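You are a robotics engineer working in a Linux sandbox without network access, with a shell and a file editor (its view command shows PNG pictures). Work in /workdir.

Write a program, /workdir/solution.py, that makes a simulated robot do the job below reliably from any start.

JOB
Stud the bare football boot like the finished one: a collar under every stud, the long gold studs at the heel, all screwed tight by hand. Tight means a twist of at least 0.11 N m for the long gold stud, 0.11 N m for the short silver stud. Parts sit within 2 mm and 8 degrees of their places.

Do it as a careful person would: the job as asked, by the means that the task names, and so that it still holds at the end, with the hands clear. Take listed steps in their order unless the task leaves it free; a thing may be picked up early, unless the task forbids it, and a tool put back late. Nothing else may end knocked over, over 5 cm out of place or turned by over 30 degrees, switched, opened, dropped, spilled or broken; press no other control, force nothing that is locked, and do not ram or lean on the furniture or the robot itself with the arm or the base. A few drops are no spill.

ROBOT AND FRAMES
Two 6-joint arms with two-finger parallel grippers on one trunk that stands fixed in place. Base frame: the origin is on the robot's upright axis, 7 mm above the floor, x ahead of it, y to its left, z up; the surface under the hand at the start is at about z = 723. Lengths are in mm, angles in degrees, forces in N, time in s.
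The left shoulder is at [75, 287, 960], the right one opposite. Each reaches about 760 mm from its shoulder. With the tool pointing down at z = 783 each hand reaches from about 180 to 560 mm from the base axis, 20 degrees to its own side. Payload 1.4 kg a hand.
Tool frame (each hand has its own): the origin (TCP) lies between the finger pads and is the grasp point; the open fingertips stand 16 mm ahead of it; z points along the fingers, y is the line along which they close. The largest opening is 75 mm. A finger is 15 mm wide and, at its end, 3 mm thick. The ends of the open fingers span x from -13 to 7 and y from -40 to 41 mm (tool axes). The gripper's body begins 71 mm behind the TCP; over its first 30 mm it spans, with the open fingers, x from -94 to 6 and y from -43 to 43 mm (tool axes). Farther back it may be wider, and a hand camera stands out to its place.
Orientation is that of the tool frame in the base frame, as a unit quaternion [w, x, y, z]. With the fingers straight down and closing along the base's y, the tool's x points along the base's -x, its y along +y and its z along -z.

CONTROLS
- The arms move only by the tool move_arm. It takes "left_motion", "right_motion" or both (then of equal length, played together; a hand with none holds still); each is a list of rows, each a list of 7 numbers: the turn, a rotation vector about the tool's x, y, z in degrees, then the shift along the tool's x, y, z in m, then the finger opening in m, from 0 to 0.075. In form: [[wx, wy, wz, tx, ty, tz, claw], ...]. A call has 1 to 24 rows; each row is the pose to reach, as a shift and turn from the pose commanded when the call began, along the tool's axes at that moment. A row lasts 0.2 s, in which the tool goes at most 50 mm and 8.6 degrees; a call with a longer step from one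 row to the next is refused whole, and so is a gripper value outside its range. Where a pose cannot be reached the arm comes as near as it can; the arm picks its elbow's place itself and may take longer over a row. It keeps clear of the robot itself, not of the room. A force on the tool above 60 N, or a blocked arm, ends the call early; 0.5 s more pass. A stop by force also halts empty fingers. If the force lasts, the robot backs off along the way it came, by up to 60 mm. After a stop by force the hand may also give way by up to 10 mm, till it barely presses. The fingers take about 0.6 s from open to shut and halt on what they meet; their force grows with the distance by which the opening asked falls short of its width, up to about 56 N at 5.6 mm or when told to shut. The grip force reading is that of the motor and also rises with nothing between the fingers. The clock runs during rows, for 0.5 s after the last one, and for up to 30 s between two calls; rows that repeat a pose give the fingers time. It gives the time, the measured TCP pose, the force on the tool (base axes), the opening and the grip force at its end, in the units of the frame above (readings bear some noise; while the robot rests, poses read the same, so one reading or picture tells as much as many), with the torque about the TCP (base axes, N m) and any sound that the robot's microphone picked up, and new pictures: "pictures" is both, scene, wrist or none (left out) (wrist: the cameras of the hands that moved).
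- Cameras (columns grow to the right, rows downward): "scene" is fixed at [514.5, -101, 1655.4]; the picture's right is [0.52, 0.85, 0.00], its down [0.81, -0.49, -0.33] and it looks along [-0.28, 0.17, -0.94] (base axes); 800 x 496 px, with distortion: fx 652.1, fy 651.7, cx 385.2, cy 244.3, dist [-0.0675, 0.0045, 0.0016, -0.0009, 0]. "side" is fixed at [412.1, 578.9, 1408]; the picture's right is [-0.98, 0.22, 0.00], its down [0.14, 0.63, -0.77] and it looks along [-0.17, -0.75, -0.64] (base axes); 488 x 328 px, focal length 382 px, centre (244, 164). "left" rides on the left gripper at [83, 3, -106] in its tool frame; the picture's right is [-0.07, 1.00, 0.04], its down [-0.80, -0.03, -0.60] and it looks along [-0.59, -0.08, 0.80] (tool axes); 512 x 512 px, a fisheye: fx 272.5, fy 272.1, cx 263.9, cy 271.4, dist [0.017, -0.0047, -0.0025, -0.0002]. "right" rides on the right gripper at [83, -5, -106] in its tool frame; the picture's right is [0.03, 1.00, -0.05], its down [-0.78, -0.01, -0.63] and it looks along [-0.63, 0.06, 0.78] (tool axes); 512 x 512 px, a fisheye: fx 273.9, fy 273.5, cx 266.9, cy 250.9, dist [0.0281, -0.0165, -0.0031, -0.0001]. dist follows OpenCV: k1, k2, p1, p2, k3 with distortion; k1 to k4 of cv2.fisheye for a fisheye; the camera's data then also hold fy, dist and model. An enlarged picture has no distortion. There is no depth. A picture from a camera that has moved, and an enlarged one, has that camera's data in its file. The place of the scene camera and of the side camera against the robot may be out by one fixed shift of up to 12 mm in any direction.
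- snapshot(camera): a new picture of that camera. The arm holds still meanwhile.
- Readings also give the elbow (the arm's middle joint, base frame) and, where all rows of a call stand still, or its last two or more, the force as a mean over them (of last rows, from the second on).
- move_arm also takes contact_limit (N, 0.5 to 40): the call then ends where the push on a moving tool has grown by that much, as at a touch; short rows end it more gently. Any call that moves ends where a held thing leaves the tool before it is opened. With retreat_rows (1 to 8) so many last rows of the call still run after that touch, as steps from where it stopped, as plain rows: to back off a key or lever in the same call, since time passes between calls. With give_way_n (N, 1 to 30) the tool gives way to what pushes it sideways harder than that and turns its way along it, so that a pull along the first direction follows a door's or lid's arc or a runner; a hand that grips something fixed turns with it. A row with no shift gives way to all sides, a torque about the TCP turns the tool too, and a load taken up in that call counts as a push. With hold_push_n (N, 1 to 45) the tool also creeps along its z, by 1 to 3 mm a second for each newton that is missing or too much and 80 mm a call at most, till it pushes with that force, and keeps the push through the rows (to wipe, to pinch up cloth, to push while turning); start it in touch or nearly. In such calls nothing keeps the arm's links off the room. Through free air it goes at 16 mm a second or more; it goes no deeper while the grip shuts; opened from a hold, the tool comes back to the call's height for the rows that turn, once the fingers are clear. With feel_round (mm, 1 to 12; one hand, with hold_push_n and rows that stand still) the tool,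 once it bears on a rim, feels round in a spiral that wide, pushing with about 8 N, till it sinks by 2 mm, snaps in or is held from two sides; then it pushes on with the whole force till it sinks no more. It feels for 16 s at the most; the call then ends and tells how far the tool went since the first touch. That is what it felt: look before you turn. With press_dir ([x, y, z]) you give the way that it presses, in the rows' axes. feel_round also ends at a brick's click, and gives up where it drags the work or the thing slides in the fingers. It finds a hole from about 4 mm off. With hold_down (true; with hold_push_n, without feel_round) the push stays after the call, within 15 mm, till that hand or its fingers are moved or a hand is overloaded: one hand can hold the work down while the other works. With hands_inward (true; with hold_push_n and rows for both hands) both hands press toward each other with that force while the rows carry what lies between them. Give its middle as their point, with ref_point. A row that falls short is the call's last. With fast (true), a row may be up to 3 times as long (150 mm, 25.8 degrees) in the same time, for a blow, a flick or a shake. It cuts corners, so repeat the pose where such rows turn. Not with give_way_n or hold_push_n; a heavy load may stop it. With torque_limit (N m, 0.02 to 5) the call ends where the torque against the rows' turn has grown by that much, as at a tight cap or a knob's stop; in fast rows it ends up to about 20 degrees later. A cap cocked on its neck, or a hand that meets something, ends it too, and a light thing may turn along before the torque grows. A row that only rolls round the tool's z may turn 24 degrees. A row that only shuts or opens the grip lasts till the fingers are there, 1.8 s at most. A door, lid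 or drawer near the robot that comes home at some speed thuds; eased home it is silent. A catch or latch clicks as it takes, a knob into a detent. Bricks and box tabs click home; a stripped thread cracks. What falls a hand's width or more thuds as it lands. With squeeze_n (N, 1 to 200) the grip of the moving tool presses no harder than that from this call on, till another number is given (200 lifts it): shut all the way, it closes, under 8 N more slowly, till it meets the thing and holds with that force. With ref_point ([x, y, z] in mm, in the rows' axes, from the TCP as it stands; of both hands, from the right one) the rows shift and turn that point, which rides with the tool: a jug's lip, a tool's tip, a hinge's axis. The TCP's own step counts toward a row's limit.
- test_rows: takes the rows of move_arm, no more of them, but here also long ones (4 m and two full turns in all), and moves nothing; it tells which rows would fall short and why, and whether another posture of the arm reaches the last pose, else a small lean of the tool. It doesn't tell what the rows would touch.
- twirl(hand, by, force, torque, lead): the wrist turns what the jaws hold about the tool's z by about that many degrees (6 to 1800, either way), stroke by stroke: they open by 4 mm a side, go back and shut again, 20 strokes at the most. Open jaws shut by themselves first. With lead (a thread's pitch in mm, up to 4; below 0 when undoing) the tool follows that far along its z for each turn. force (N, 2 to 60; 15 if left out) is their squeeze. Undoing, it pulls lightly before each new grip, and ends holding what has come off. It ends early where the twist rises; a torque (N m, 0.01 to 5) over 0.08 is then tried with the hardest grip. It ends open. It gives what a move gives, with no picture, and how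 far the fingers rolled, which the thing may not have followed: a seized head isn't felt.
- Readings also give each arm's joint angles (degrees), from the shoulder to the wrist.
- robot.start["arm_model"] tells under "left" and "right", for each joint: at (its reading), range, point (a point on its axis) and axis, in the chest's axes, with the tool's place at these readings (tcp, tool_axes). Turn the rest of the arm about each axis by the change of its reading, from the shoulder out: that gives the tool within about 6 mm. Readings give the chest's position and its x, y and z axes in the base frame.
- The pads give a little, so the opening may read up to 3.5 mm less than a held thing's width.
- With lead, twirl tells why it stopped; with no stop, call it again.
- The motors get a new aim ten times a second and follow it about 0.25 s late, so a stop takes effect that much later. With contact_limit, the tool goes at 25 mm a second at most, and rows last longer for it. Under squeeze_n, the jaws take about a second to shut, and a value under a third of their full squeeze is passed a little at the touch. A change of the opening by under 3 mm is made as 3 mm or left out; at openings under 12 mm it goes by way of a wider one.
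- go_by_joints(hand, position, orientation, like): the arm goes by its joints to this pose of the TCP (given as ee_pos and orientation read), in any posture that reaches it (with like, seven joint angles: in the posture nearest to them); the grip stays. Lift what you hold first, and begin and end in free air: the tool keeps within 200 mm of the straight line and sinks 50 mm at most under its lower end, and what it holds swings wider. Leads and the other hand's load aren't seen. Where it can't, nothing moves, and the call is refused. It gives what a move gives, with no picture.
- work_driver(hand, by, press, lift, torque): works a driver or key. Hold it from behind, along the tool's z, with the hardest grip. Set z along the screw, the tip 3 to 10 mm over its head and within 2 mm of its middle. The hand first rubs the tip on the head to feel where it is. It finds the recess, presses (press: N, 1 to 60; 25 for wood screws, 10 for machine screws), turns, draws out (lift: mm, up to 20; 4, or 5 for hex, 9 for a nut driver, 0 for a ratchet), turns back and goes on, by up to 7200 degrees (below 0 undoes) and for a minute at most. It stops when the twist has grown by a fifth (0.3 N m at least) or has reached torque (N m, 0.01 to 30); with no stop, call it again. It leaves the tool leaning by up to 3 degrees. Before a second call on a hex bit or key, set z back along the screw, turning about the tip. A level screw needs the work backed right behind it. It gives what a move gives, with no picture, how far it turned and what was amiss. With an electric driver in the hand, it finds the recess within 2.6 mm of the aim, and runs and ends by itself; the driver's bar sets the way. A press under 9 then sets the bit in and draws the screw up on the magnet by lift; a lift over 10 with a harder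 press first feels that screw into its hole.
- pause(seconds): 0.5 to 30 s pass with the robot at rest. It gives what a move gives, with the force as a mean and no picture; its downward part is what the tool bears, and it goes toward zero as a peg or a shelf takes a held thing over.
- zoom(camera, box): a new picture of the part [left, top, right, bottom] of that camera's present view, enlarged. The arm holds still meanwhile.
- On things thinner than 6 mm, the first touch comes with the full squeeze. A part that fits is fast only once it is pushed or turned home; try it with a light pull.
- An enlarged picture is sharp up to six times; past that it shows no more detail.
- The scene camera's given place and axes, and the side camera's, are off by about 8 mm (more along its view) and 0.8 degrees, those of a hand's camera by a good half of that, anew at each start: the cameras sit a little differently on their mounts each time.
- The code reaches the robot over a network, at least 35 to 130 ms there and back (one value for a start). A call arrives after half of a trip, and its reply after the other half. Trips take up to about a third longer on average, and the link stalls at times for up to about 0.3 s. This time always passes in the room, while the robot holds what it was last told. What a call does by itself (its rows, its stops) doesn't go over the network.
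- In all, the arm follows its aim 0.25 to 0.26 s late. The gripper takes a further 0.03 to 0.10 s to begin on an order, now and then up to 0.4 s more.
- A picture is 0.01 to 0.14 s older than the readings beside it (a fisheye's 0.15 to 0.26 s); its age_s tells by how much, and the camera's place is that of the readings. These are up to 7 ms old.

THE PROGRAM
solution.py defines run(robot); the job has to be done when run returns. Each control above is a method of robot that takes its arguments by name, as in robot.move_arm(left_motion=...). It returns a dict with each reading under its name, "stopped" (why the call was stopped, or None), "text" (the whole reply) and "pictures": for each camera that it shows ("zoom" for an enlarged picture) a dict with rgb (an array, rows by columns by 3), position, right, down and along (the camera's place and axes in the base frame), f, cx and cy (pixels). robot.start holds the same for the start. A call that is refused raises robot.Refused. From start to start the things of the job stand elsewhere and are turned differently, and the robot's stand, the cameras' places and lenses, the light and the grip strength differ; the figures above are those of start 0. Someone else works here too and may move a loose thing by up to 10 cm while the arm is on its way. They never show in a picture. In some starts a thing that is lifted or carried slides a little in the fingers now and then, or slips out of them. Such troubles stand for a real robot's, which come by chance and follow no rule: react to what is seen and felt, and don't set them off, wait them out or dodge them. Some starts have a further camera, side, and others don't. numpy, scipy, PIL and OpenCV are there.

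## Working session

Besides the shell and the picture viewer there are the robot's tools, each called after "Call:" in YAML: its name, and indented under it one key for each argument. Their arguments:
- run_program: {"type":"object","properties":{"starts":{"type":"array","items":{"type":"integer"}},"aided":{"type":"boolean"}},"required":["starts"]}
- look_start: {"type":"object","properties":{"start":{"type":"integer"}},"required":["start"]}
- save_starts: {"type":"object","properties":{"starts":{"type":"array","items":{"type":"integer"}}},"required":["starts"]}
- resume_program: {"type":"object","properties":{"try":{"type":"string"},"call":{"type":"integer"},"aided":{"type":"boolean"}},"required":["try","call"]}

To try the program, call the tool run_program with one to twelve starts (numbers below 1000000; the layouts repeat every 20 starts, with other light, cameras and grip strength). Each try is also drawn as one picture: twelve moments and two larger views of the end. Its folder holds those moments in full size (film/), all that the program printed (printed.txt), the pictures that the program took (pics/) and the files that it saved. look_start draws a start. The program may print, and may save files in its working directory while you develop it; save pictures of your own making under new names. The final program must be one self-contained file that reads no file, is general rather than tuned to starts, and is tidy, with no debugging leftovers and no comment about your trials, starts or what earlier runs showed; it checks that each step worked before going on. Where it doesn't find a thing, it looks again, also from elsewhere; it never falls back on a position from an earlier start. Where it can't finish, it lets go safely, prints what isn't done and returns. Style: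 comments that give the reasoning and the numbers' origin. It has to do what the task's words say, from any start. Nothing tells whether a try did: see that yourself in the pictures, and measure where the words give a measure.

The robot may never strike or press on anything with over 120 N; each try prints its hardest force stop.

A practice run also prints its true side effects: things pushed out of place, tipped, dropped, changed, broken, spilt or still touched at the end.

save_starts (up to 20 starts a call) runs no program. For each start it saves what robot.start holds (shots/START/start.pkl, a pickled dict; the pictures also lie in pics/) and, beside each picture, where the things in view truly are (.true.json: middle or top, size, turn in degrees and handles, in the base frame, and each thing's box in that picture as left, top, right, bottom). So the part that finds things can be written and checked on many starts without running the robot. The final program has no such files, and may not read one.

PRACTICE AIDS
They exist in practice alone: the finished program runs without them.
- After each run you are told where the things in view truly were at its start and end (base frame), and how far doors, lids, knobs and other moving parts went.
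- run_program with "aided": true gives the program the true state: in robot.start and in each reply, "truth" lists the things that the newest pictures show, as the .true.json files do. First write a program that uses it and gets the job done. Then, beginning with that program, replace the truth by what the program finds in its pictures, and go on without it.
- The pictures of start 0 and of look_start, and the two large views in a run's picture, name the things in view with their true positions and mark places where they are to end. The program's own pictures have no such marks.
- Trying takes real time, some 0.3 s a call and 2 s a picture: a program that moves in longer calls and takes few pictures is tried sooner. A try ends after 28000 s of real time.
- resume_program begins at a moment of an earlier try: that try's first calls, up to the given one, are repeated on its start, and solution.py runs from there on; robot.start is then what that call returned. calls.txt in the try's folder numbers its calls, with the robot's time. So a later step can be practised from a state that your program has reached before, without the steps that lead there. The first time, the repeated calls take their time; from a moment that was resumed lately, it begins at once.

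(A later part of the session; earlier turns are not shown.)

```bash
cd /workdir && ls dev dev/src && wc -l dev/src/* && cat dev/src/10_* dev/src/20_*
```

```text
dev:
ba.py
base0.py
build.py
cal.py
e1.py
e2.py
e3.py
e4.py
e5.py
e6.py
e7.py
e8.py
g.py
kin.py
lib.py
mont.py
py
rec.py
replay.py
resume.py
src
state.py
sub.py
t1.py
t2.py
t3.py
t4.py
t5.py
t6.py
t7.py
t8.py
t9.py
tr
u2.py
util.py
vis0.py

dev/src:
10_maths.py
20_shapes.py
30_pictures.py
40_chain.py
45_calibration.py
50_arm.py
60_space.py
65_parts.py
70_bench.py
75_search.py
80_plans.py
85_handling.py
90_fitting.py
95_job.py
   112 dev/src/10_maths.py
   127 dev/src/20_shapes.py
   210 dev/src/30_pictures.py
    63 dev/src/40_chain.py
   171 dev/src/45_calibration.py
   212 dev/src/50_arm.py
   182 dev/src/60_space.py
    59 dev/src/65_parts.py
   239 dev/src/70_bench.py
    76 dev/src/75_search.py
   157 dev/src/80_plans.py
   132 dev/src/85_handling.py
   183 dev/src/90_fitting.py
    81 dev/src/95_job.py
  2004 total
import itertools
from collections import Counter, namedtuple

import cv2
import numpy as np
from scipy.spatial import ConvexHull
from scipy.spatial.transform import Rotation

# ---------------------------------------------------------------------------------------------
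# Poses. Lengths are mm and angles degrees; every function also takes arrays of its arguments.
# ---------------------------------------------------------------------------------------------

X, Y, Z = np.eye(3)


def norm(vectors):
    return np.linalg.norm(vectors, axis=-1)


def unit(vectors):
    return vectors / (norm(vectors)[..., None] + 1e-12)


def grid(*ranges):
    return [values.ravel() for values in np.meshgrid(*ranges, indexing="ij")]


def turn(vector):
    """The rotation matrix of a rotation vector."""
    vector = np.array(vector, float)
    return Rotation.from_rotvec(np.radians(vector).reshape(-1, 3)).as_matrix().reshape(vector.shape + (3,))


def about(axis, angle):
    return turn(np.multiply.outer(angle, axis))


def turn_of(matrix):
    """The rotation vector of a rotation matrix."""
    flat = np.array(matrix).reshape(-1, 3, 3)
    return np.degrees(Rotation.from_matrix(flat).as_rotvec()).reshape(matrix.shape[:-1])


def yaw_of(vectors):
    return np.degrees(np.arctan2(vectors[..., 1], vectors[..., 0]))


def pose(rotation=np.eye(3), position=(0, 0, 0)):
    rotation, position = np.asarray(rotation), np.asarray(position)
    result = np.zeros(np.broadcast_shapes(rotation.shape[:-2], position.shape[:-1]) + (4, 4))
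    result[..., :3, :3], result[..., :3, 3], result[..., 3, 3] = rotation, position, 1
    return result


def shift(vector):
    return pose(position=vector)


def place_of(frame):
    return frame[..., :3, 3]


def axes_of(frame):
    return frame[..., :3, :3]


def inverse(frame):
    return np.linalg.inv(frame)


def carry(frame, points):
    """Points given in the frame, in the axes that the frame itself is given in."""
    points = np.asarray(points, float)
    origin = place_of(frame) if points.ndim == 1 else place_of(frame)[..., None, :]
    return points @ axes_of(frame).swapaxes(-1, -2) + origin


def nudge(frame, step):
    """The frame shifted by step[:3] and turned about its own origin by step[3:]."""
    step = np.asarray(step, float)
    return pose(turn(step[..., 3:]) @ axes_of(frame), place_of(frame) + step[..., :3])


def step_between(frame, goal):
    """The step with which nudge takes the frame to the goal."""
    rotation = turn_of(axes_of(goal) @ axes_of(frame).swapaxes(-1, -2))
    return np.concatenate([place_of(goal) - place_of(frame), rotation], axis=-1)


def refine(misfit, prior, spread, start=None, rounds=4):
    """Robust least squares with a Gaussian prior: gives the best values and their covariance.

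    misfit maps rows of values to rows of errors in standard deviations. Errors far beyond the
    usual ones count less and less, so that a wrong match does not drag the answer along.
    """
    values = np.array(prior if start is None else start, float)
    stiffness = np.linalg.inv(spread)
    probes = np.vstack([np.zeros(len(values)), 1e-4 * np.eye(len(values))])
    for _ in range(rounds):
        errors = misfit(values + probes)
        slope, error = (errors[1:] - errors[0]).T / 1e-4, errors[0]
        step = np.zeros(len(values))
        for _ in range(4):
            left = error + slope @ step
            weight = 1 / (1 + (left / max(2.0, 2 * np.median(np.abs(left)))) ** 2)
            normal = stiffness + slope.T @ (slope * weight[:, None])
            step = -np.linalg.solve(normal, stiffness @ (values - prior) + slope.T @ (weight * error))
        values += step
    spread = np.linalg.inv(normal)
    return values, (spread + spread.T) / 2


# ---------------------------------------------------------------------------------------------
# The work as a model. The board's frame has its origin in the middle of the board's top, X away
# from the robot and Y to its left. All things share one size factor, which is measured anew
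# each time; lengths in this frame are those of a board 620 mm long. The figures come from
# photogrammetry with the hand cameras.
# ---------------------------------------------------------------------------------------------


class Solid:
    """A convex body: its faces hide things, and its edges are what a picture shows of it."""

    def __init__(self, corners):
        hull = ConvexHull(corners)
        face, corner = np.nonzero(hull.neighbors > np.arange(len(hull.neighbors))[:, None])
        sides = hull.equations[np.c_[face, hull.neighbors[face, corner]]]
        flatness = (sides[:, 0, :3] * sides[:, 1, :3]).sum(1)
        real = flatness < 0.99999
        self.ends = hull.points[hull.simplices[face[:, None], (corner[:, None] + [1, 2]) % 3]][real]
        self.sides, self.sharp = sides[real], flatness[real] < 0.87
        self.planes = np.unique(hull.equations.round(5), axis=0)

    def edges(self, eye, spacing, creases):
        """Evenly spread points on the edges that the eye sees, and the way outward across them."""
        facing = self.sides @ np.r_[eye, 1] > 0
        seen = (facing[:, 0] != facing[:, 1]) | (facing.all(1) & self.sharp & creases)
        start, along = self.ends[seen, 0], self.ends[seen, 1] - self.ends[seen, 0]
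        across = np.cross(along, unit(start - eye))
        across[(across * self.sides[seen, :, :3].sum(1)).sum(1) < 0] *= -1
        marks = np.r_[0, np.cumsum(norm(across))]
        spots = np.arange(spacing / 2, marks[-1], spacing)
        edge = np.searchsorted(marks, spots) - 1
        share = (spots - marks[edge]) / norm(across[edge])
        return start[edge] + share[:, None] * along[edge], unit(across[edge])

    def hides(self, eye, points, grown):
        """Which points' lines of sight pass through the body, once it has grown by so much."""
        near = points @ self.planes[:, :3].T + self.planes[:, 3] - grown
        rise = self.planes @ np.r_[eye, 1] - grown - near + 1e-12
        enter = np.where(rise < 0, -near / rise, 0).max(1)
        leave = np.where(rise > 0, -near / rise, 1).min(1)
        return np.maximum(enter, 0) < leave


def lathe(profile, sides=32):
    """A turned body about z from (radius, height) pairs; with six sides, a corner lies along x."""
    spokes = about(Z, np.arange(sides) * 360 / sides) @ X
    return Solid(np.vstack([radius * spokes + height * Z for radius, height in profile]))


def block(xs, ys, zs):
    return Solid(np.array(list(itertools.product(xs, ys, zs)), float))


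class Shape:
    """Solids that make one thing. Its tone weighs red, green and blue so that it stands out
    bright; bare metal mirrors its surroundings and has none, but shows its creases."""

    def __init__(self, name, solids, tone=None, spacing=1.5):
        self.name, self.solids, self.tone, self.spacing = name, solids, tone, spacing
        self.corners = np.unique(np.vstack([solid.ends.reshape(-1, 3) for solid in solids]), axis=0)
        self.bottom, self.top = self.corners[:, 2].min(), self.corners[:, 2].max()
        self.middle = (self.corners.min(0) + self.corners.max(0)) / 2
        self.radius = norm(self.corners - self.middle).max()


ORANGE, BRASS, DARK = np.float32([[1, -1.2, 0], [0.75, 0, -1], [-0.4, -0.4, -0.2]])
HEX_FLATS, HEX_CORNERS, HEX_LENGTH, THREAD_LENGTH = 12.1, 14.0, 7.8, 9.0


def stud_shape(name, height):
    """A stud stands along z; its origin lies in the face of the hexagon that meets the collar."""
    return Shape(name, [lathe([(HEX_CORNERS / 2, 0), (HEX_CORNERS / 2, HEX_LENGTH)], 6),
                        lathe([(5.5, 7), (5.98, HEX_LENGTH - 0.1), (5.05, height - 1.2), (4.5, height - 0.35), (3.7, height)]),
                        lathe([(2.35, -THREAD_LENGTH), (2.35, 1)])])


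def finger_shapes(side):
    """A whole finger, and the outline of its tip with the rubber pad, about the pad's corner."""
    def solid(rows):
        return Solid(np.array([(x, side * y, z) for xs, ys, z in rows for x in xs for y in ys], float))

    whole = solid([((0, -13.5), (0, 3.2), 0.5), ((11, -59), (0, 12), -55)])
    pad = solid([((0, -13.5), (0.1, 2), 0), ((1.5, -30.5), (0, 2), -20)])
    back = solid([((0, -13.5), (1.5, 2.5), 0.9), ((0, -13.5), (1.05, 3.0), 0), ((2.5, -13.5), (1.05, 5.4), -20)])
    return Shape("finger", [whole]), Shape("fingertip", [pad, back], DARK, 0.3)


GOLD, SILVER = stud_shape("long gold stud", 17.6), stud_shape("short silver stud", 12.6)
COLLAR = Shape("collar", [lathe([(9.2, 0), (9.2, 4.0), (8.0, 8.85)])], ORANGE)
BUSH = Shape("bush", [lathe([(4.7, 0), (4.7, 3.5), (4.0, 4.1)])], BRASS, 0.8)
RACK_HOLE = Shape("hole", [lathe([(2.8, -0.01), (2.8, 0)])], DARK, 0.7)
FINGERS = {side: finger_shapes(side) for side in (1, -1)}

TABLE_Z = -8.7
SOCKETS = np.array([[72.9 + side * half, y, 149.1] for side in (1, -1)
                    for half, y in ((20.85, -52.0), (29.1, -173.8), (26.2, -221.95))])
SINK = 0.5  # a loose collar beds so far into its socket
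FINISHED_SOCKETS = SOCKETS + 305.0 * Y
PEGS = np.array([[x, 14.3 + 53.2 * k, 6.0] for x in (-104.55, -51.35) for k in range(3)])
RACK_HOLES = np.array([[-82.5, -58.3 - 44.5 * k, 12.0] for k in range(6)])


class Thing:
    """A shape at a pose in the board's frame."""

    def __init__(self, shape, frame):
        self.shape, self.frame = shape, frame

    @property
    def middle(self):
        return carry(self.frame, self.shape.middle)

    @property
    def axis(self):
        return self.frame[:3, 2]

    @property
    def waist(self):
        """The middle of what the fingers hold: of a stud's hexagon, or of a collar."""
        return carry(self.frame, 4.0 * Z)

    @property
    def corners(self):
        """Its outermost points. A stud bears on things 30 degrees round from the flats that show."""
        return carry(self.frame @ pose(about(Z, 30)), self.shape.corners)
```

```bash
cd /workdir && cat dev/src/40_* dev/src/45_* dev/src/50_*
```

```text
# ---------------------------------------------------------------------------------------------
# The arms' kinematics
# ---------------------------------------------------------------------------------------------

JOINTS = [0, 1, 3, 4, 5, 6]  # the third of the seven readings belongs to no joint


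class Chain:
    """An arm as its model and its readings describe it, in the base frame."""

    def __init__(self, model, chest):
        self.zero = np.array(model["at"])[JOINTS]
        self.low, self.high = np.array(model["range"])[JOINTS].T
        self.points = np.array(model["point"])[JOINTS] + chest
        self.axes = unit(np.array(model["axis"])[JOINTS])
        self.tool = pose(turn(turn_of(np.array(model["tool_axes"]).T)), np.array(model["tcp"]) + chest)
        # Each joint as a 4 x 4 twist, for which Rodrigues' formula holds as for a plain turn.
        self.twists = np.zeros((6, 4, 4))
        self.twists[:, :3, :3] = np.cross(np.eye(3), self.axes[:, None])
        self.twists[:, :3, 3] = np.cross(self.points, self.axes)

    def links(self, angles):
        """The tool's pose, and a point on each joint's axis and that axis' direction."""
        turned = np.radians(angles - self.zero)[..., None, None]
        moves = np.eye(4) + np.sin(turned) * self.twists + (1 - np.cos(turned)) * (self.twists @ self.twists)
        for joint in range(1, 6):
            moves[..., joint, :, :] = moves[..., joint - 1, :, :] @ moves[..., joint, :, :]
        points = (axes_of(moves) @ self.points[..., None])[..., 0] + place_of(moves)
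        return moves[..., 5, :, :] @ self.tool, points, (axes_of(moves) @ self.axes[..., None])[..., 0]

    def forward(self, angles):
        return self.links(angles)[0]

    def slopes(self, angles, point=(0, 0, 0)):
        """The tool's pose, and the step of a point of the tool for a degree of each joint (columns)."""
        tool, points, axes = self.links(angles)
        levers = np.radians(np.cross(axes, carry(tool, point)[..., None, :] - points))
        return tool, np.concatenate([levers, axes], axis=-1).swapaxes(-1, -2)

    def solve(self, goals):
        """The joint angles for tool poses, whatever the joints' ranges; NaN where there are none."""
        angles = np.zeros(goals.shape[:-2] + (6,)) + [0, 45, 75, 30, 90, 0]  # elbow up, wrist straight
        angles[..., 0] = yaw_of(place_of(goals) - self.points[0]) * self.axes[0, 2]
        weight = np.array([1, 1, 1, 4, 4, 4])  # a degree at the wrist moves the fingers by 4 mm
        for _ in range(18):
            tool, slopes = self.slopes(angles)
            error, slopes = step_between(tool, goals) * weight, slopes * weight[:, None]
            normal = slopes.swapaxes(-1, -2) @ slopes + 1e-3 * np.eye(6)
            step = np.linalg.solve(normal, slopes.swapaxes(-1, -2) @ error[..., None])[..., 0]
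            step /= np.maximum(1, np.abs(step).max(-1, keepdims=True) / 25)
            angles = np.clip(angles + step, self.low - 5, self.high + 5)
        return np.where(norm(error)[..., None] < 0.02, angles, np.nan)

    def load(self, angles):
        """The torque of the arm's weight on each joint in N m. Rough masses do: it is only scaled."""
        tool, points, axes = self.links(angles)
        ends = np.concatenate([points, carry(tool, [-40, 0, -50])[..., None, :]], axis=-2)
        middles = (ends[..., :-1, :] + ends[..., 1:, :]) / 2
        borne = np.triu(np.ones((6, 6))) * [0, 1.5, 1.0, 0.5, 0.4, 0.75] * 9.81e-3
        levers = borne @ middles - borne.sum(1)[:, None] * points
        return (np.cross(levers, -Z) * axes).sum(-1)


# ---------------------------------------------------------------------------------------------
# Calibration: where the board, the cameras and the fingers truly are
# ---------------------------------------------------------------------------------------------

HANDS = ("left", "right")
PAD_CORNER = np.array([5.5, 0, 15])  # the fingertips' corner on the camera's side: the grip frame's origin


class Calibration:
    """A Kalman filter over all that lies between the motors' readings and the pictures.

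    Every sighting of a known mark improves it. What it cannot foresee (the gears' play) is kept
    as a slack of each joint that is forgotten as that joint moves on.
    """

    SLACK = np.array([0.09, 0.05, 0.06, 0.09, 0.12, 0.14])  # the scatter left in a fit of many views

    def __init__(self, start):
        chest = np.round(start["chest position"])  # the trunk is fixed; the fraction is noise
        self.chains = {hand: Chain(start["arm_model"][hand], chest) for hand in HANDS}
        self.mounts = {name: Picture(start["pictures"][name]).reported for name in (*HANDS, "scene")}
        # Means and standard deviations; those of the cameras and joints follow the robot's description.
        priors = {"board": ([460, 0, 738, 0, 0, 0], [100, 100, 10, 0.4, 0.4, 20]), "scale": ([1], [0.03]),
                  "scene": ([0] * 6, [10, 10, 12, 0.8, 0.8, 0.8])}
        for hand in HANDS:
            self.mounts[hand] = inverse(self.chains[hand].tool) @ self.mounts[hand]
            priors[hand] = ([0] * 6, [4, 4, 4, 0.5, 0.5, 0.5])
            priors[hand, "foot"] = ([0] * 6, [1, 1, 1, 0.4, 0.4, 0.1])
            priors[hand, "zero"] = ([0] * 6, [2] * 6)
            priors[hand, "sag"] = ([0, 0.035, 0.04, 0.3, 0.15, 0], [0.01, 0.03, 0.05, 0.15, 0.15, 0.15])
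            priors[hand, "slack"] = ([0] * 6, self.SLACK)
        ends = np.cumsum([len(mean) for mean, _ in priors.values()])
        self.index = {key: np.arange(end - len(priors[key][0]), end) for key, end in zip(priors, ends)}
        self.values, doubts = (np.concatenate(column).astype(float) for column in zip(*priors.values()))
        self.spread = np.diag(doubts ** 2)
        self.prior = self.lessons = None
        self.begin_survey()

    def get(self, key, values=None):
        return (self.values if values is None else values)[..., self.index[key]]

    @property
    def scale(self):
        return self.get("scale")[0]

    def on_board(self, frame, values=None):
        """A pose of the base frame, in the board's frame."""
        local = inverse(nudge(pose(), self.get("board", values))) @ frame
        return pose(axes_of(local), place_of(local) / self.get("scale", values))

    def on_base(self, frame):
        return nudge(pose(), self.get("board")) @ pose(axes_of(frame), place_of(frame) * self.scale)

    def bend(self, hand, angles, values=None):
        """How far each joint truly stands beyond its reading."""
        return (self.get((hand, "zero"), values) + self.get((hand, "slack"), values)
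                + self.get((hand, "sag"), values) * self.chains[hand].load(angles))

    def foot(self, hand, values=None):
        """How the whole arm is out of place, about its shoulder."""
        shoulder = self.chains[hand].points[0]
        return nudge(shift(shoulder), self.get((hand, "foot"), values)) @ shift(-shoulder)

    def on_tool(self, hand, angles, frame, values=None):
        """Where a frame that rides on the tool is at these joint angles."""
        tool = self.chains[hand].forward(angles + self.bend(hand, angles, values))
        return self.on_board(self.foot(hand, values) @ tool @ frame, values)

    def grip(self, hand, angles, values=None):
        return self.on_tool(hand, angles, shift(PAD_CORNER), values)

    def solve(self, hand, grips):
        """The joint readings that give these grip frames."""
        angles = self.chains[hand].solve(inverse(self.foot(hand)) @ self.on_base(grips) @ shift(-PAD_CORNER))
        return angles - self.bend(hand, angles - self.bend(hand, angles))

    def camera(self, name, angles=None, values=None):
        mount = self.mounts[name] @ nudge(pose(), self.get(name, values))
        return self.on_tool(name, angles, mount, values) if name in HANDS else self.on_board(mount, values)

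    def doubt(self, name, angles, point):
        """The standard deviation of a point's place, as seen from that camera."""
        probes = self.values + np.linalg.cholesky(self.spread).T * 1e-3
        seen = carry(inverse(self.camera(name, angles, probes)), point)
        return np.linalg.norm(seen - carry(inverse(self.camera(name, angles)), point)) * 1e3

    def moved(self, hand, travel):
        index, kept = self.index[hand, "slack"], np.exp(-np.abs(travel) / 2 - 0.02)
        self.values[index] *= kept
        self.spread[index] *= kept[:, None]
        self.spread[:, index] *= kept
        self.spread[index, index] += self.SLACK ** 2 * (1 - kept ** 2)

    def loosen_board(self, distance):
        """Allows for the board having slid that far on the table."""
        index = self.index["board"][[0, 1, 5]]
        self.spread[index, index] += np.square([distance, distance, distance / 5])

    def begin_survey(self):
        if self.lessons is None:
            self.prior, self.lessons = (self.values.copy(), self.spread.copy()), []

    def end_survey(self, hand):
        """Takes the scale and that camera's mount as known. The many close views that follow share
        their small errors, and would only wear these down."""
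        index = np.r_[self.index["scale"], self.index[hand]]
        self.spread -= 0.9999 * self.spread[:, index] @ np.linalg.solve(self.spread[index][:, index], self.spread[index])
        self.lessons = None

    def learn(self, misfit):
        self.values, self.spread = refine(misfit, self.values, self.spread)
        if self.lessons is None:
            return
        # The first pictures are weighed at poor guesses, so all are weighed anew at the best one.
        self.lessons.append(misfit)
        best, (self.values, self.spread) = self.values, map(np.copy, self.prior)
        for lesson in self.lessons:
            for hand in HANDS:
                self.moved(hand, np.full(6, 90.0))
            self.values, self.spread = refine(lesson, self.values, self.spread, best, rounds=1)

    def learn_marks(self, name, angles, picture, points, pixels, errors):
        """Takes in that these points of the board show at these pixels, give or take the errors."""
        def misfit(rows):
            off = picture.pixels(points, self.camera(name, angles, rows)) - pixels
            return (off / errors[:, None]).reshape(len(rows), -1)

        self.learn(misfit)
        picture.frame = self.camera(name, angles)

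    def learn_fingers(self, hand, picture, points, pixels):
        """Takes in that these points of the grip frame show at these pixels of the hand's own camera."""
        def misfit(rows):
            eyes = shift(-PAD_CORNER) @ self.mounts[hand] @ nudge(pose(), self.get(hand, rows))
            return (picture.pixels(points, eyes) - pixels).reshape(len(rows), -1) / 0.4

        self.learn(misfit)

    def find_board(self, name, angles, picture, collars):
        """Finds the board wherever it lies, by the pattern of its orange collars (their middles)."""
        spots = picture.orange_spots()
        if len(spots) < 7:
            return False
        picture.frame = self.camera(name, angles)
        eye, rays, best = place_of(picture.frame), picture.rays(spots), (6.0, None)
        # Each guess turns the board and slides it till one collar lies on the ray of one spot.
        for yaw, collar in itertools.product(range(-48, 49, 3), collars):
            hits = eye + rays * ((collar[2] - eye[2]) / np.minimum(rays[:, 2:], -0.05))
            guesses = pose(about(Z, yaw), (hits - about(Z, yaw) @ collar) * [1, 1, 0])
            sights = unit(carry(guesses, collars) - eye)
            guess = ((sights @ rays.T).max(2) > np.cos(0.05)).sum(1).argmax()
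            sight = sights[guess]
            for tolerance in (0.05, 0.03, 0.02):  # radians; the camera may be turned by some degrees
                nearest = (sight @ rays.T).argmax(1)
                gaps = norm(sight - rays[nearest])
                paired = (gaps < tolerance) & ((sight @ rays.T).argmax(0)[nearest] == np.arange(len(sight)))
                if paired.sum() < 5:
                    break
                sight = Rotation.align_vectors(rays[nearest[paired]], sight[paired])[0].apply(sight)
            score = (1 - gaps[paired] / 0.04).sum()
            if score > best[0]:
                best = (score, guesses[guess], paired, nearest[paired])
        if best[1] is None:
            return False
        _, guess, paired, nearest = best
        self.values[self.index["board"]] = step_between(pose(), self.on_base(guess))
        self.loosen_board(30)
        self.learn_marks(name, angles, picture, collars[paired], spots[nearest], 2 * picture.grain(collars[paired]))
        return True


# ---------------------------------------------------------------------------------------------
# Moving a soft arm exactly
# ---------------------------------------------------------------------------------------------


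class Setback(Exception):
    """A step did not work out; the job looks again and tries anew."""


class Arm:
    """Drives one arm joint by joint, through the poses that move_arm takes.

    A joint sticks till its aim is some way ahead, so every aim leads by that joint's friction.
    When it breaks free it jumps by about half a degree, which is millimetres at the fingers;
    smaller steps are made by kicks that last one row. Both figures are tuned as the arm works.
    """

    PLAY = np.array([0.08, 0.01, 0.0, 0.01, 0.03, 0.02])  # how far a link trails its motor
    STIFFNESS = np.radians([80, 80, 80, 10, 10, 10])  # N m a degree
    KICK_GAIN = np.array([0.45, 0.55, 0.55, 0.4, 0.35, 0.5])  # degrees moved for a degree more of kick
    MARGIN = 4  # degrees kept from the ends of a joint's range, for the lead and the kicks

    def __init__(self, robot, hand, calibration):
        self.robot, self.hand, self.calibration = robot, hand, calibration
        self.chain = calibration.chains[hand]
        # One row for each way that a joint can go.
        self.friction = np.array([[0.48, 1.25, 1.05, 1.1, 0.85, 0.7]] * 2)
        self.kick = np.array([[0.9, 1.9, 1.7, 1.45, 1.1, 1.0], [0.9, 1.5, 1.3, 1.35, 1.1, 1.0]])
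        self.sides = np.ones(6)  # the way that each joint went last
        self.idle_twists = [0.1] * 5  # torques read while a stud turns freely; at first, the wrist's friction
        self.balked = []  # postures in which the robot would not go on
        self.angles = self.chain.zero.copy()
        self.read(robot.start)
        self.aim, self.opening = self.measured, min(self.width, 75)

    def read(self, reply):
        """Joint angles come rounded to 0.1 degrees; the tool's pose sharpens them."""
        w, *vector = reply[self.hand + "_orientation"]
        self.measured = pose(Rotation.from_quat([*vector, w]).as_matrix(), reply[self.hand + "_ee_pos"])
        motors = np.array(reply[self.hand + "_joint angles"])[JOINTS]
        tool, slopes = self.chain.slopes(motors)
        weighted = slopes.T / np.square([0.12, 0.12, 0.12, 0.07, 0.07, 0.07])
        motors += np.linalg.solve(weighted @ slopes + np.eye(6) / 0.03 ** 2,
                                  weighted @ step_between(tool, self.measured))
        angles = motors - self.PLAY * self.sides
        self.calibration.moved(self.hand, angles - self.angles)
        self.angles, self.width, self.reply = angles, reply[self.hand + "_grip_width"], reply

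    @property
    def grip(self):
        return self.calibration.grip(self.hand, self.angles)

    @property
    def gap(self):
        """The opening in the board's millimetres."""
        return self.width / self.calibration.scale

    def fingers(self, detail=0):
        return [Thing(shapes[detail], self.grip @ shift(side * self.gap / 2 * Y)) for side, shapes in FINGERS.items()]

    def solve(self, grips, spare=0):
        """Joint angles for grip frames, with so many degrees to spare; NaN where there are none."""
        angles = self.calibration.solve(self.hand, grips)
        # Near a straight elbow or a folded wrist, small steps of the tool take large ones of the joints.
        low = self.chain.low + self.MARGIN + [0, 0, 24, 0, 12, 0] + spare
        high = self.chain.high - self.MARGIN - [0, 0, 20, 0, 12, 0] - spare
        return np.where(((angles > low) & (angles < high)).all(-1, keepdims=True), angles, np.nan)

    def slopes(self, point=(0, 0, 0), angles=None):
        """The step, in the board's axes, of a point of the grip frame for a degree of each joint."""
        angles = self.angles if angles is None else angles
        slopes = self.chain.slopes(angles + self.calibration.bend(self.hand, angles), PAD_CORNER + point)[1]
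        back = axes_of(self.calibration.on_board(pose()))
        return np.concatenate([back @ slopes[..., :3, :] / self.calibration.scale, back @ slopes[..., 3:, :]], -2)

    def by_side(self, table, sides):
        return np.where(sides > 0, table[1], table[0])

    def resting(self, angles):
        """An aim that moves nothing but keeps each motor against its link, so that it reads true."""
        middle, half = (self.friction[1] - self.friction[0]) / 2, self.friction.mean(0)
        return angles + middle + self.sides * (self.PLAY + 0.25 * half)

    def leading(self, angles):
        """An aim that draws each joint on to its angle, the way that it is going."""
        return angles + self.sides * (self.PLAY + self.by_side(self.friction, self.sides))

    def pressing(self, force, angles):
        """How far the aims must lie beyond the joints for the grip to bear down with a force."""
        return -force * np.degrees(self.slopes(angles=angles)[..., 2, :]) / 1000 / self.STIFFNESS

    def take_pose(self, tool):
        """Goes to a pose of the base frame. Rows count from the last aim, and this makes it known."""
        x, y, z, w = Rotation.from_matrix(axes_of(tool)).as_quat().tolist()
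        reply = self.robot.go_by_joints(hand=self.hand, position=place_of(tool).tolist(), orientation=[w, x, y, z])
        self.read(reply)
        self.aim = self.measured if reply["stopped"] else tool

    def send(self, aims, **options):
        """Plays joint aims, one a row. A step beyond a row's 50 mm or 8.6 degrees is divided."""
        tools = [self.aim]
        for tool in self.chain.forward(np.array(aims)):
            step = step_between(tools[-1], tool)
            parts = int(max(norm(step[:3]) / 48, norm(step[3:]) / 8.3)) + 1
            tools.extend(nudge(tools[-1], np.outer(np.arange(1, parts + 1) / parts, step)))
        for first in range(1, len(tools), 24):
            steps = inverse(self.aim) @ np.array(tools[first:first + 24])
            rows = np.c_[turn_of(axes_of(steps)), place_of(steps) / 1000, np.full(len(steps), self.opening / 1000)]
            reply = self.robot.move_arm(**{self.hand + "_motion": rows.tolist()}, **options)
            self.read(reply)
            if reply["stopped"] or "out of reach" in reply["text"]:
                #P P('BALK', self.angles, [l for l in reply['text'].split('\n') if not l.startswith(('time','left_','right_','chest'))])
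                self.aim = self.measured
                self.balked.append(self.angles)
                if not reply["stopped"]:
                    self.take_pose(self.measured)
                raise Setback(f"the {self.hand} arm did not get to its aim: {reply['stopped'] or 'out of reach'}")
            self.aim = self.aim @ steps[-1]

    def set_fingers(self, gap, squeeze=200):
        self.opening = float(np.clip(gap * self.calibration.scale, 0, 75))
        for _ in range(3):
            before = self.width
            self.send([self.resting(self.angles)] * 4, squeeze_n=squeeze)
            if abs(self.width - self.opening) < 1 or abs(self.width - before) < 0.3:
                break

    def follow(self, path, pace=1.0, press=None):
        """Goes through a list of joint angles, easing in and out; at pace 1, with 150 mm a second.
        A move in touch with something names the force, if only 0, with which to press down."""
        corners = np.vstack([self.angles, path])
        fine = np.vstack([corners[:1], *(np.linspace(a, b, 9)[1:] for a, b in zip(corners, corners[1:]))])
        tools = self.chain.forward(fine)
        steps = step_between(tools[:-1], tools[1:])
        rows = np.max([norm(steps[:, :3]) / 30, norm(steps[:, 3:]) / 6, np.abs(np.diff(fine, axis=0)).max(1) / 8], 0)
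        clock = np.r_[0, np.cumsum(rows / pace + 1e-9)]
        calls = np.linspace(0, clock[-1], int(clock[-1] / 17) + 2)  # with the easing, 17 rows fill a call
        for begin, end in zip(calls, calls[1:]):
            speeds = np.convolve(np.ones(int(end - begin) + 1), np.ones(3))
            times = begin + (end - begin) * np.r_[0, np.cumsum(speeds)] / speeds.sum()
            angles = np.column_stack([np.interp(times, clock, joint) for joint in fine.T])
            aims = []
            for row in range(1, len(angles)):
                trend = angles[min(row + 1, len(angles) - 1)] - angles[max(row - 2, 0)]
                self.sides = np.where(np.abs(trend) > 0.04, np.sign(trend), self.sides)
                aims.append(np.where(np.abs(trend) > 0.04, self.leading(angles[row]), self.resting(angles[row])))
            aims = np.array(aims + [aims[-1], self.resting(angles[-1])])
            self.send(aims + self.pressing(press or 0, np.vstack([angles[1:], angles[-1], angles[-1]])))
            if press is None:
                short = np.clip((angles[-1] - self.angles) * self.sides, -0.5, 0.5) * (np.abs(trend) > 0.3)
                self.friction[np.int32(self.sides > 0), range(6)] += 0.2 * short
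                self.friction = np.clip(self.friction, 0.2, 2.2)

    def jog(self, step):
        """Moves the joints by a small step; those with none stay stuck where they are."""
        size = np.abs(step)
        if size.max() > 0.9:
            self.follow([self.angles + step], 0.3)
            return
        before, self.sides = self.angles, np.where(size > 0, np.sign(step), self.sides)
        rest = self.resting(before + step / 2)
        kick = before + self.sides * (self.PLAY + self.by_side(self.kick, self.sides) + size / self.KICK_GAIN)
        self.send([np.where(size > 0, kick, rest), rest])
        short = np.clip(size - (self.angles - before) * self.sides, -0.3, 0.3)
        stuck = short > 0.75 * size
        self.kick[np.int32(self.sides > 0), range(6)] += (0.4 * short / self.KICK_GAIN + 0.06 * stuck) * (size > 0)
        self.kick = np.clip(self.kick, 0.4, 2.8)

    def best_step(self, error, slopes):
        """The joint step that best removes an error. Each joint that moves adds its own scatter
        (about 0.07 degrees and a quarter of its step), so as few move as will do."""
        best = (np.inf, None)
        noise = (slopes ** 2).sum(0)
        for moving in itertools.product((1, 0), repeat=6):
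            used = slopes * moving
            step = np.linalg.solve(used.T @ used + np.diag(0.003 * noise + 1e-6), used.T @ error)
            scatter = np.square([0.12, 0.08, 0.07, 0.07, 0.08, 0.08]) + np.minimum(step ** 2 / 16, 0.04)
            cost = np.square(used @ step - error).sum() + (noise * scatter) @ moving
            if any(moving) and cost < best[0]:
                best = (cost, step)
        return best[1]

    def miss(self, goal, tolerance, axes, rider):
        """How many tolerances a frame that rides on the grip is from its goal, and the joints' effect on that."""
        weight = np.kron(np.eye(2), axes.T) / np.array(tolerance)[:, None]
        return weight @ step_between(self.grip @ rider, goal), weight @ self.slopes(place_of(rider))

    def settle(self, goal, tolerance, axes=np.eye(3), rider=np.eye(4), tries=14):
        """Jogs till the rider is within the tolerances (along and about the axes) of its goal.
        Gives how many tolerances it is off."""
        for _ in range(tries):
            error, slopes = self.miss(goal, tolerance, axes, rider)
            if np.abs(error).max() <= 1:
                break
            self.jog(self.best_step(error, slopes))
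        #P P('    settle', _, self.miss(goal, tolerance, axes, rider)[0] * tolerance)
        return np.abs(self.miss(goal, tolerance, axes, rider)[0]).max()

    def path(self, grips):
        """The joint angles for grip frames that were planned before; they may use up half the margin."""
        angles = self.solve(grips, spare=-self.MARGIN / 2)
        if np.isnan(angles).any():
            raise Setback(f"the {self.hand} arm cannot reach that far")
        return angles

    def glide(self, goal, pace=0.3, press=None):
        """Takes the grip frame straight to a goal."""
        step = step_between(self.grip, goal)
        parts = int(max(norm(step[:3]) / 10, norm(step[3:]) / 5)) + 1
        self.follow(self.path(nudge(self.grip, np.outer(np.arange(1, parts + 1) / parts, step))), pace, press)
```

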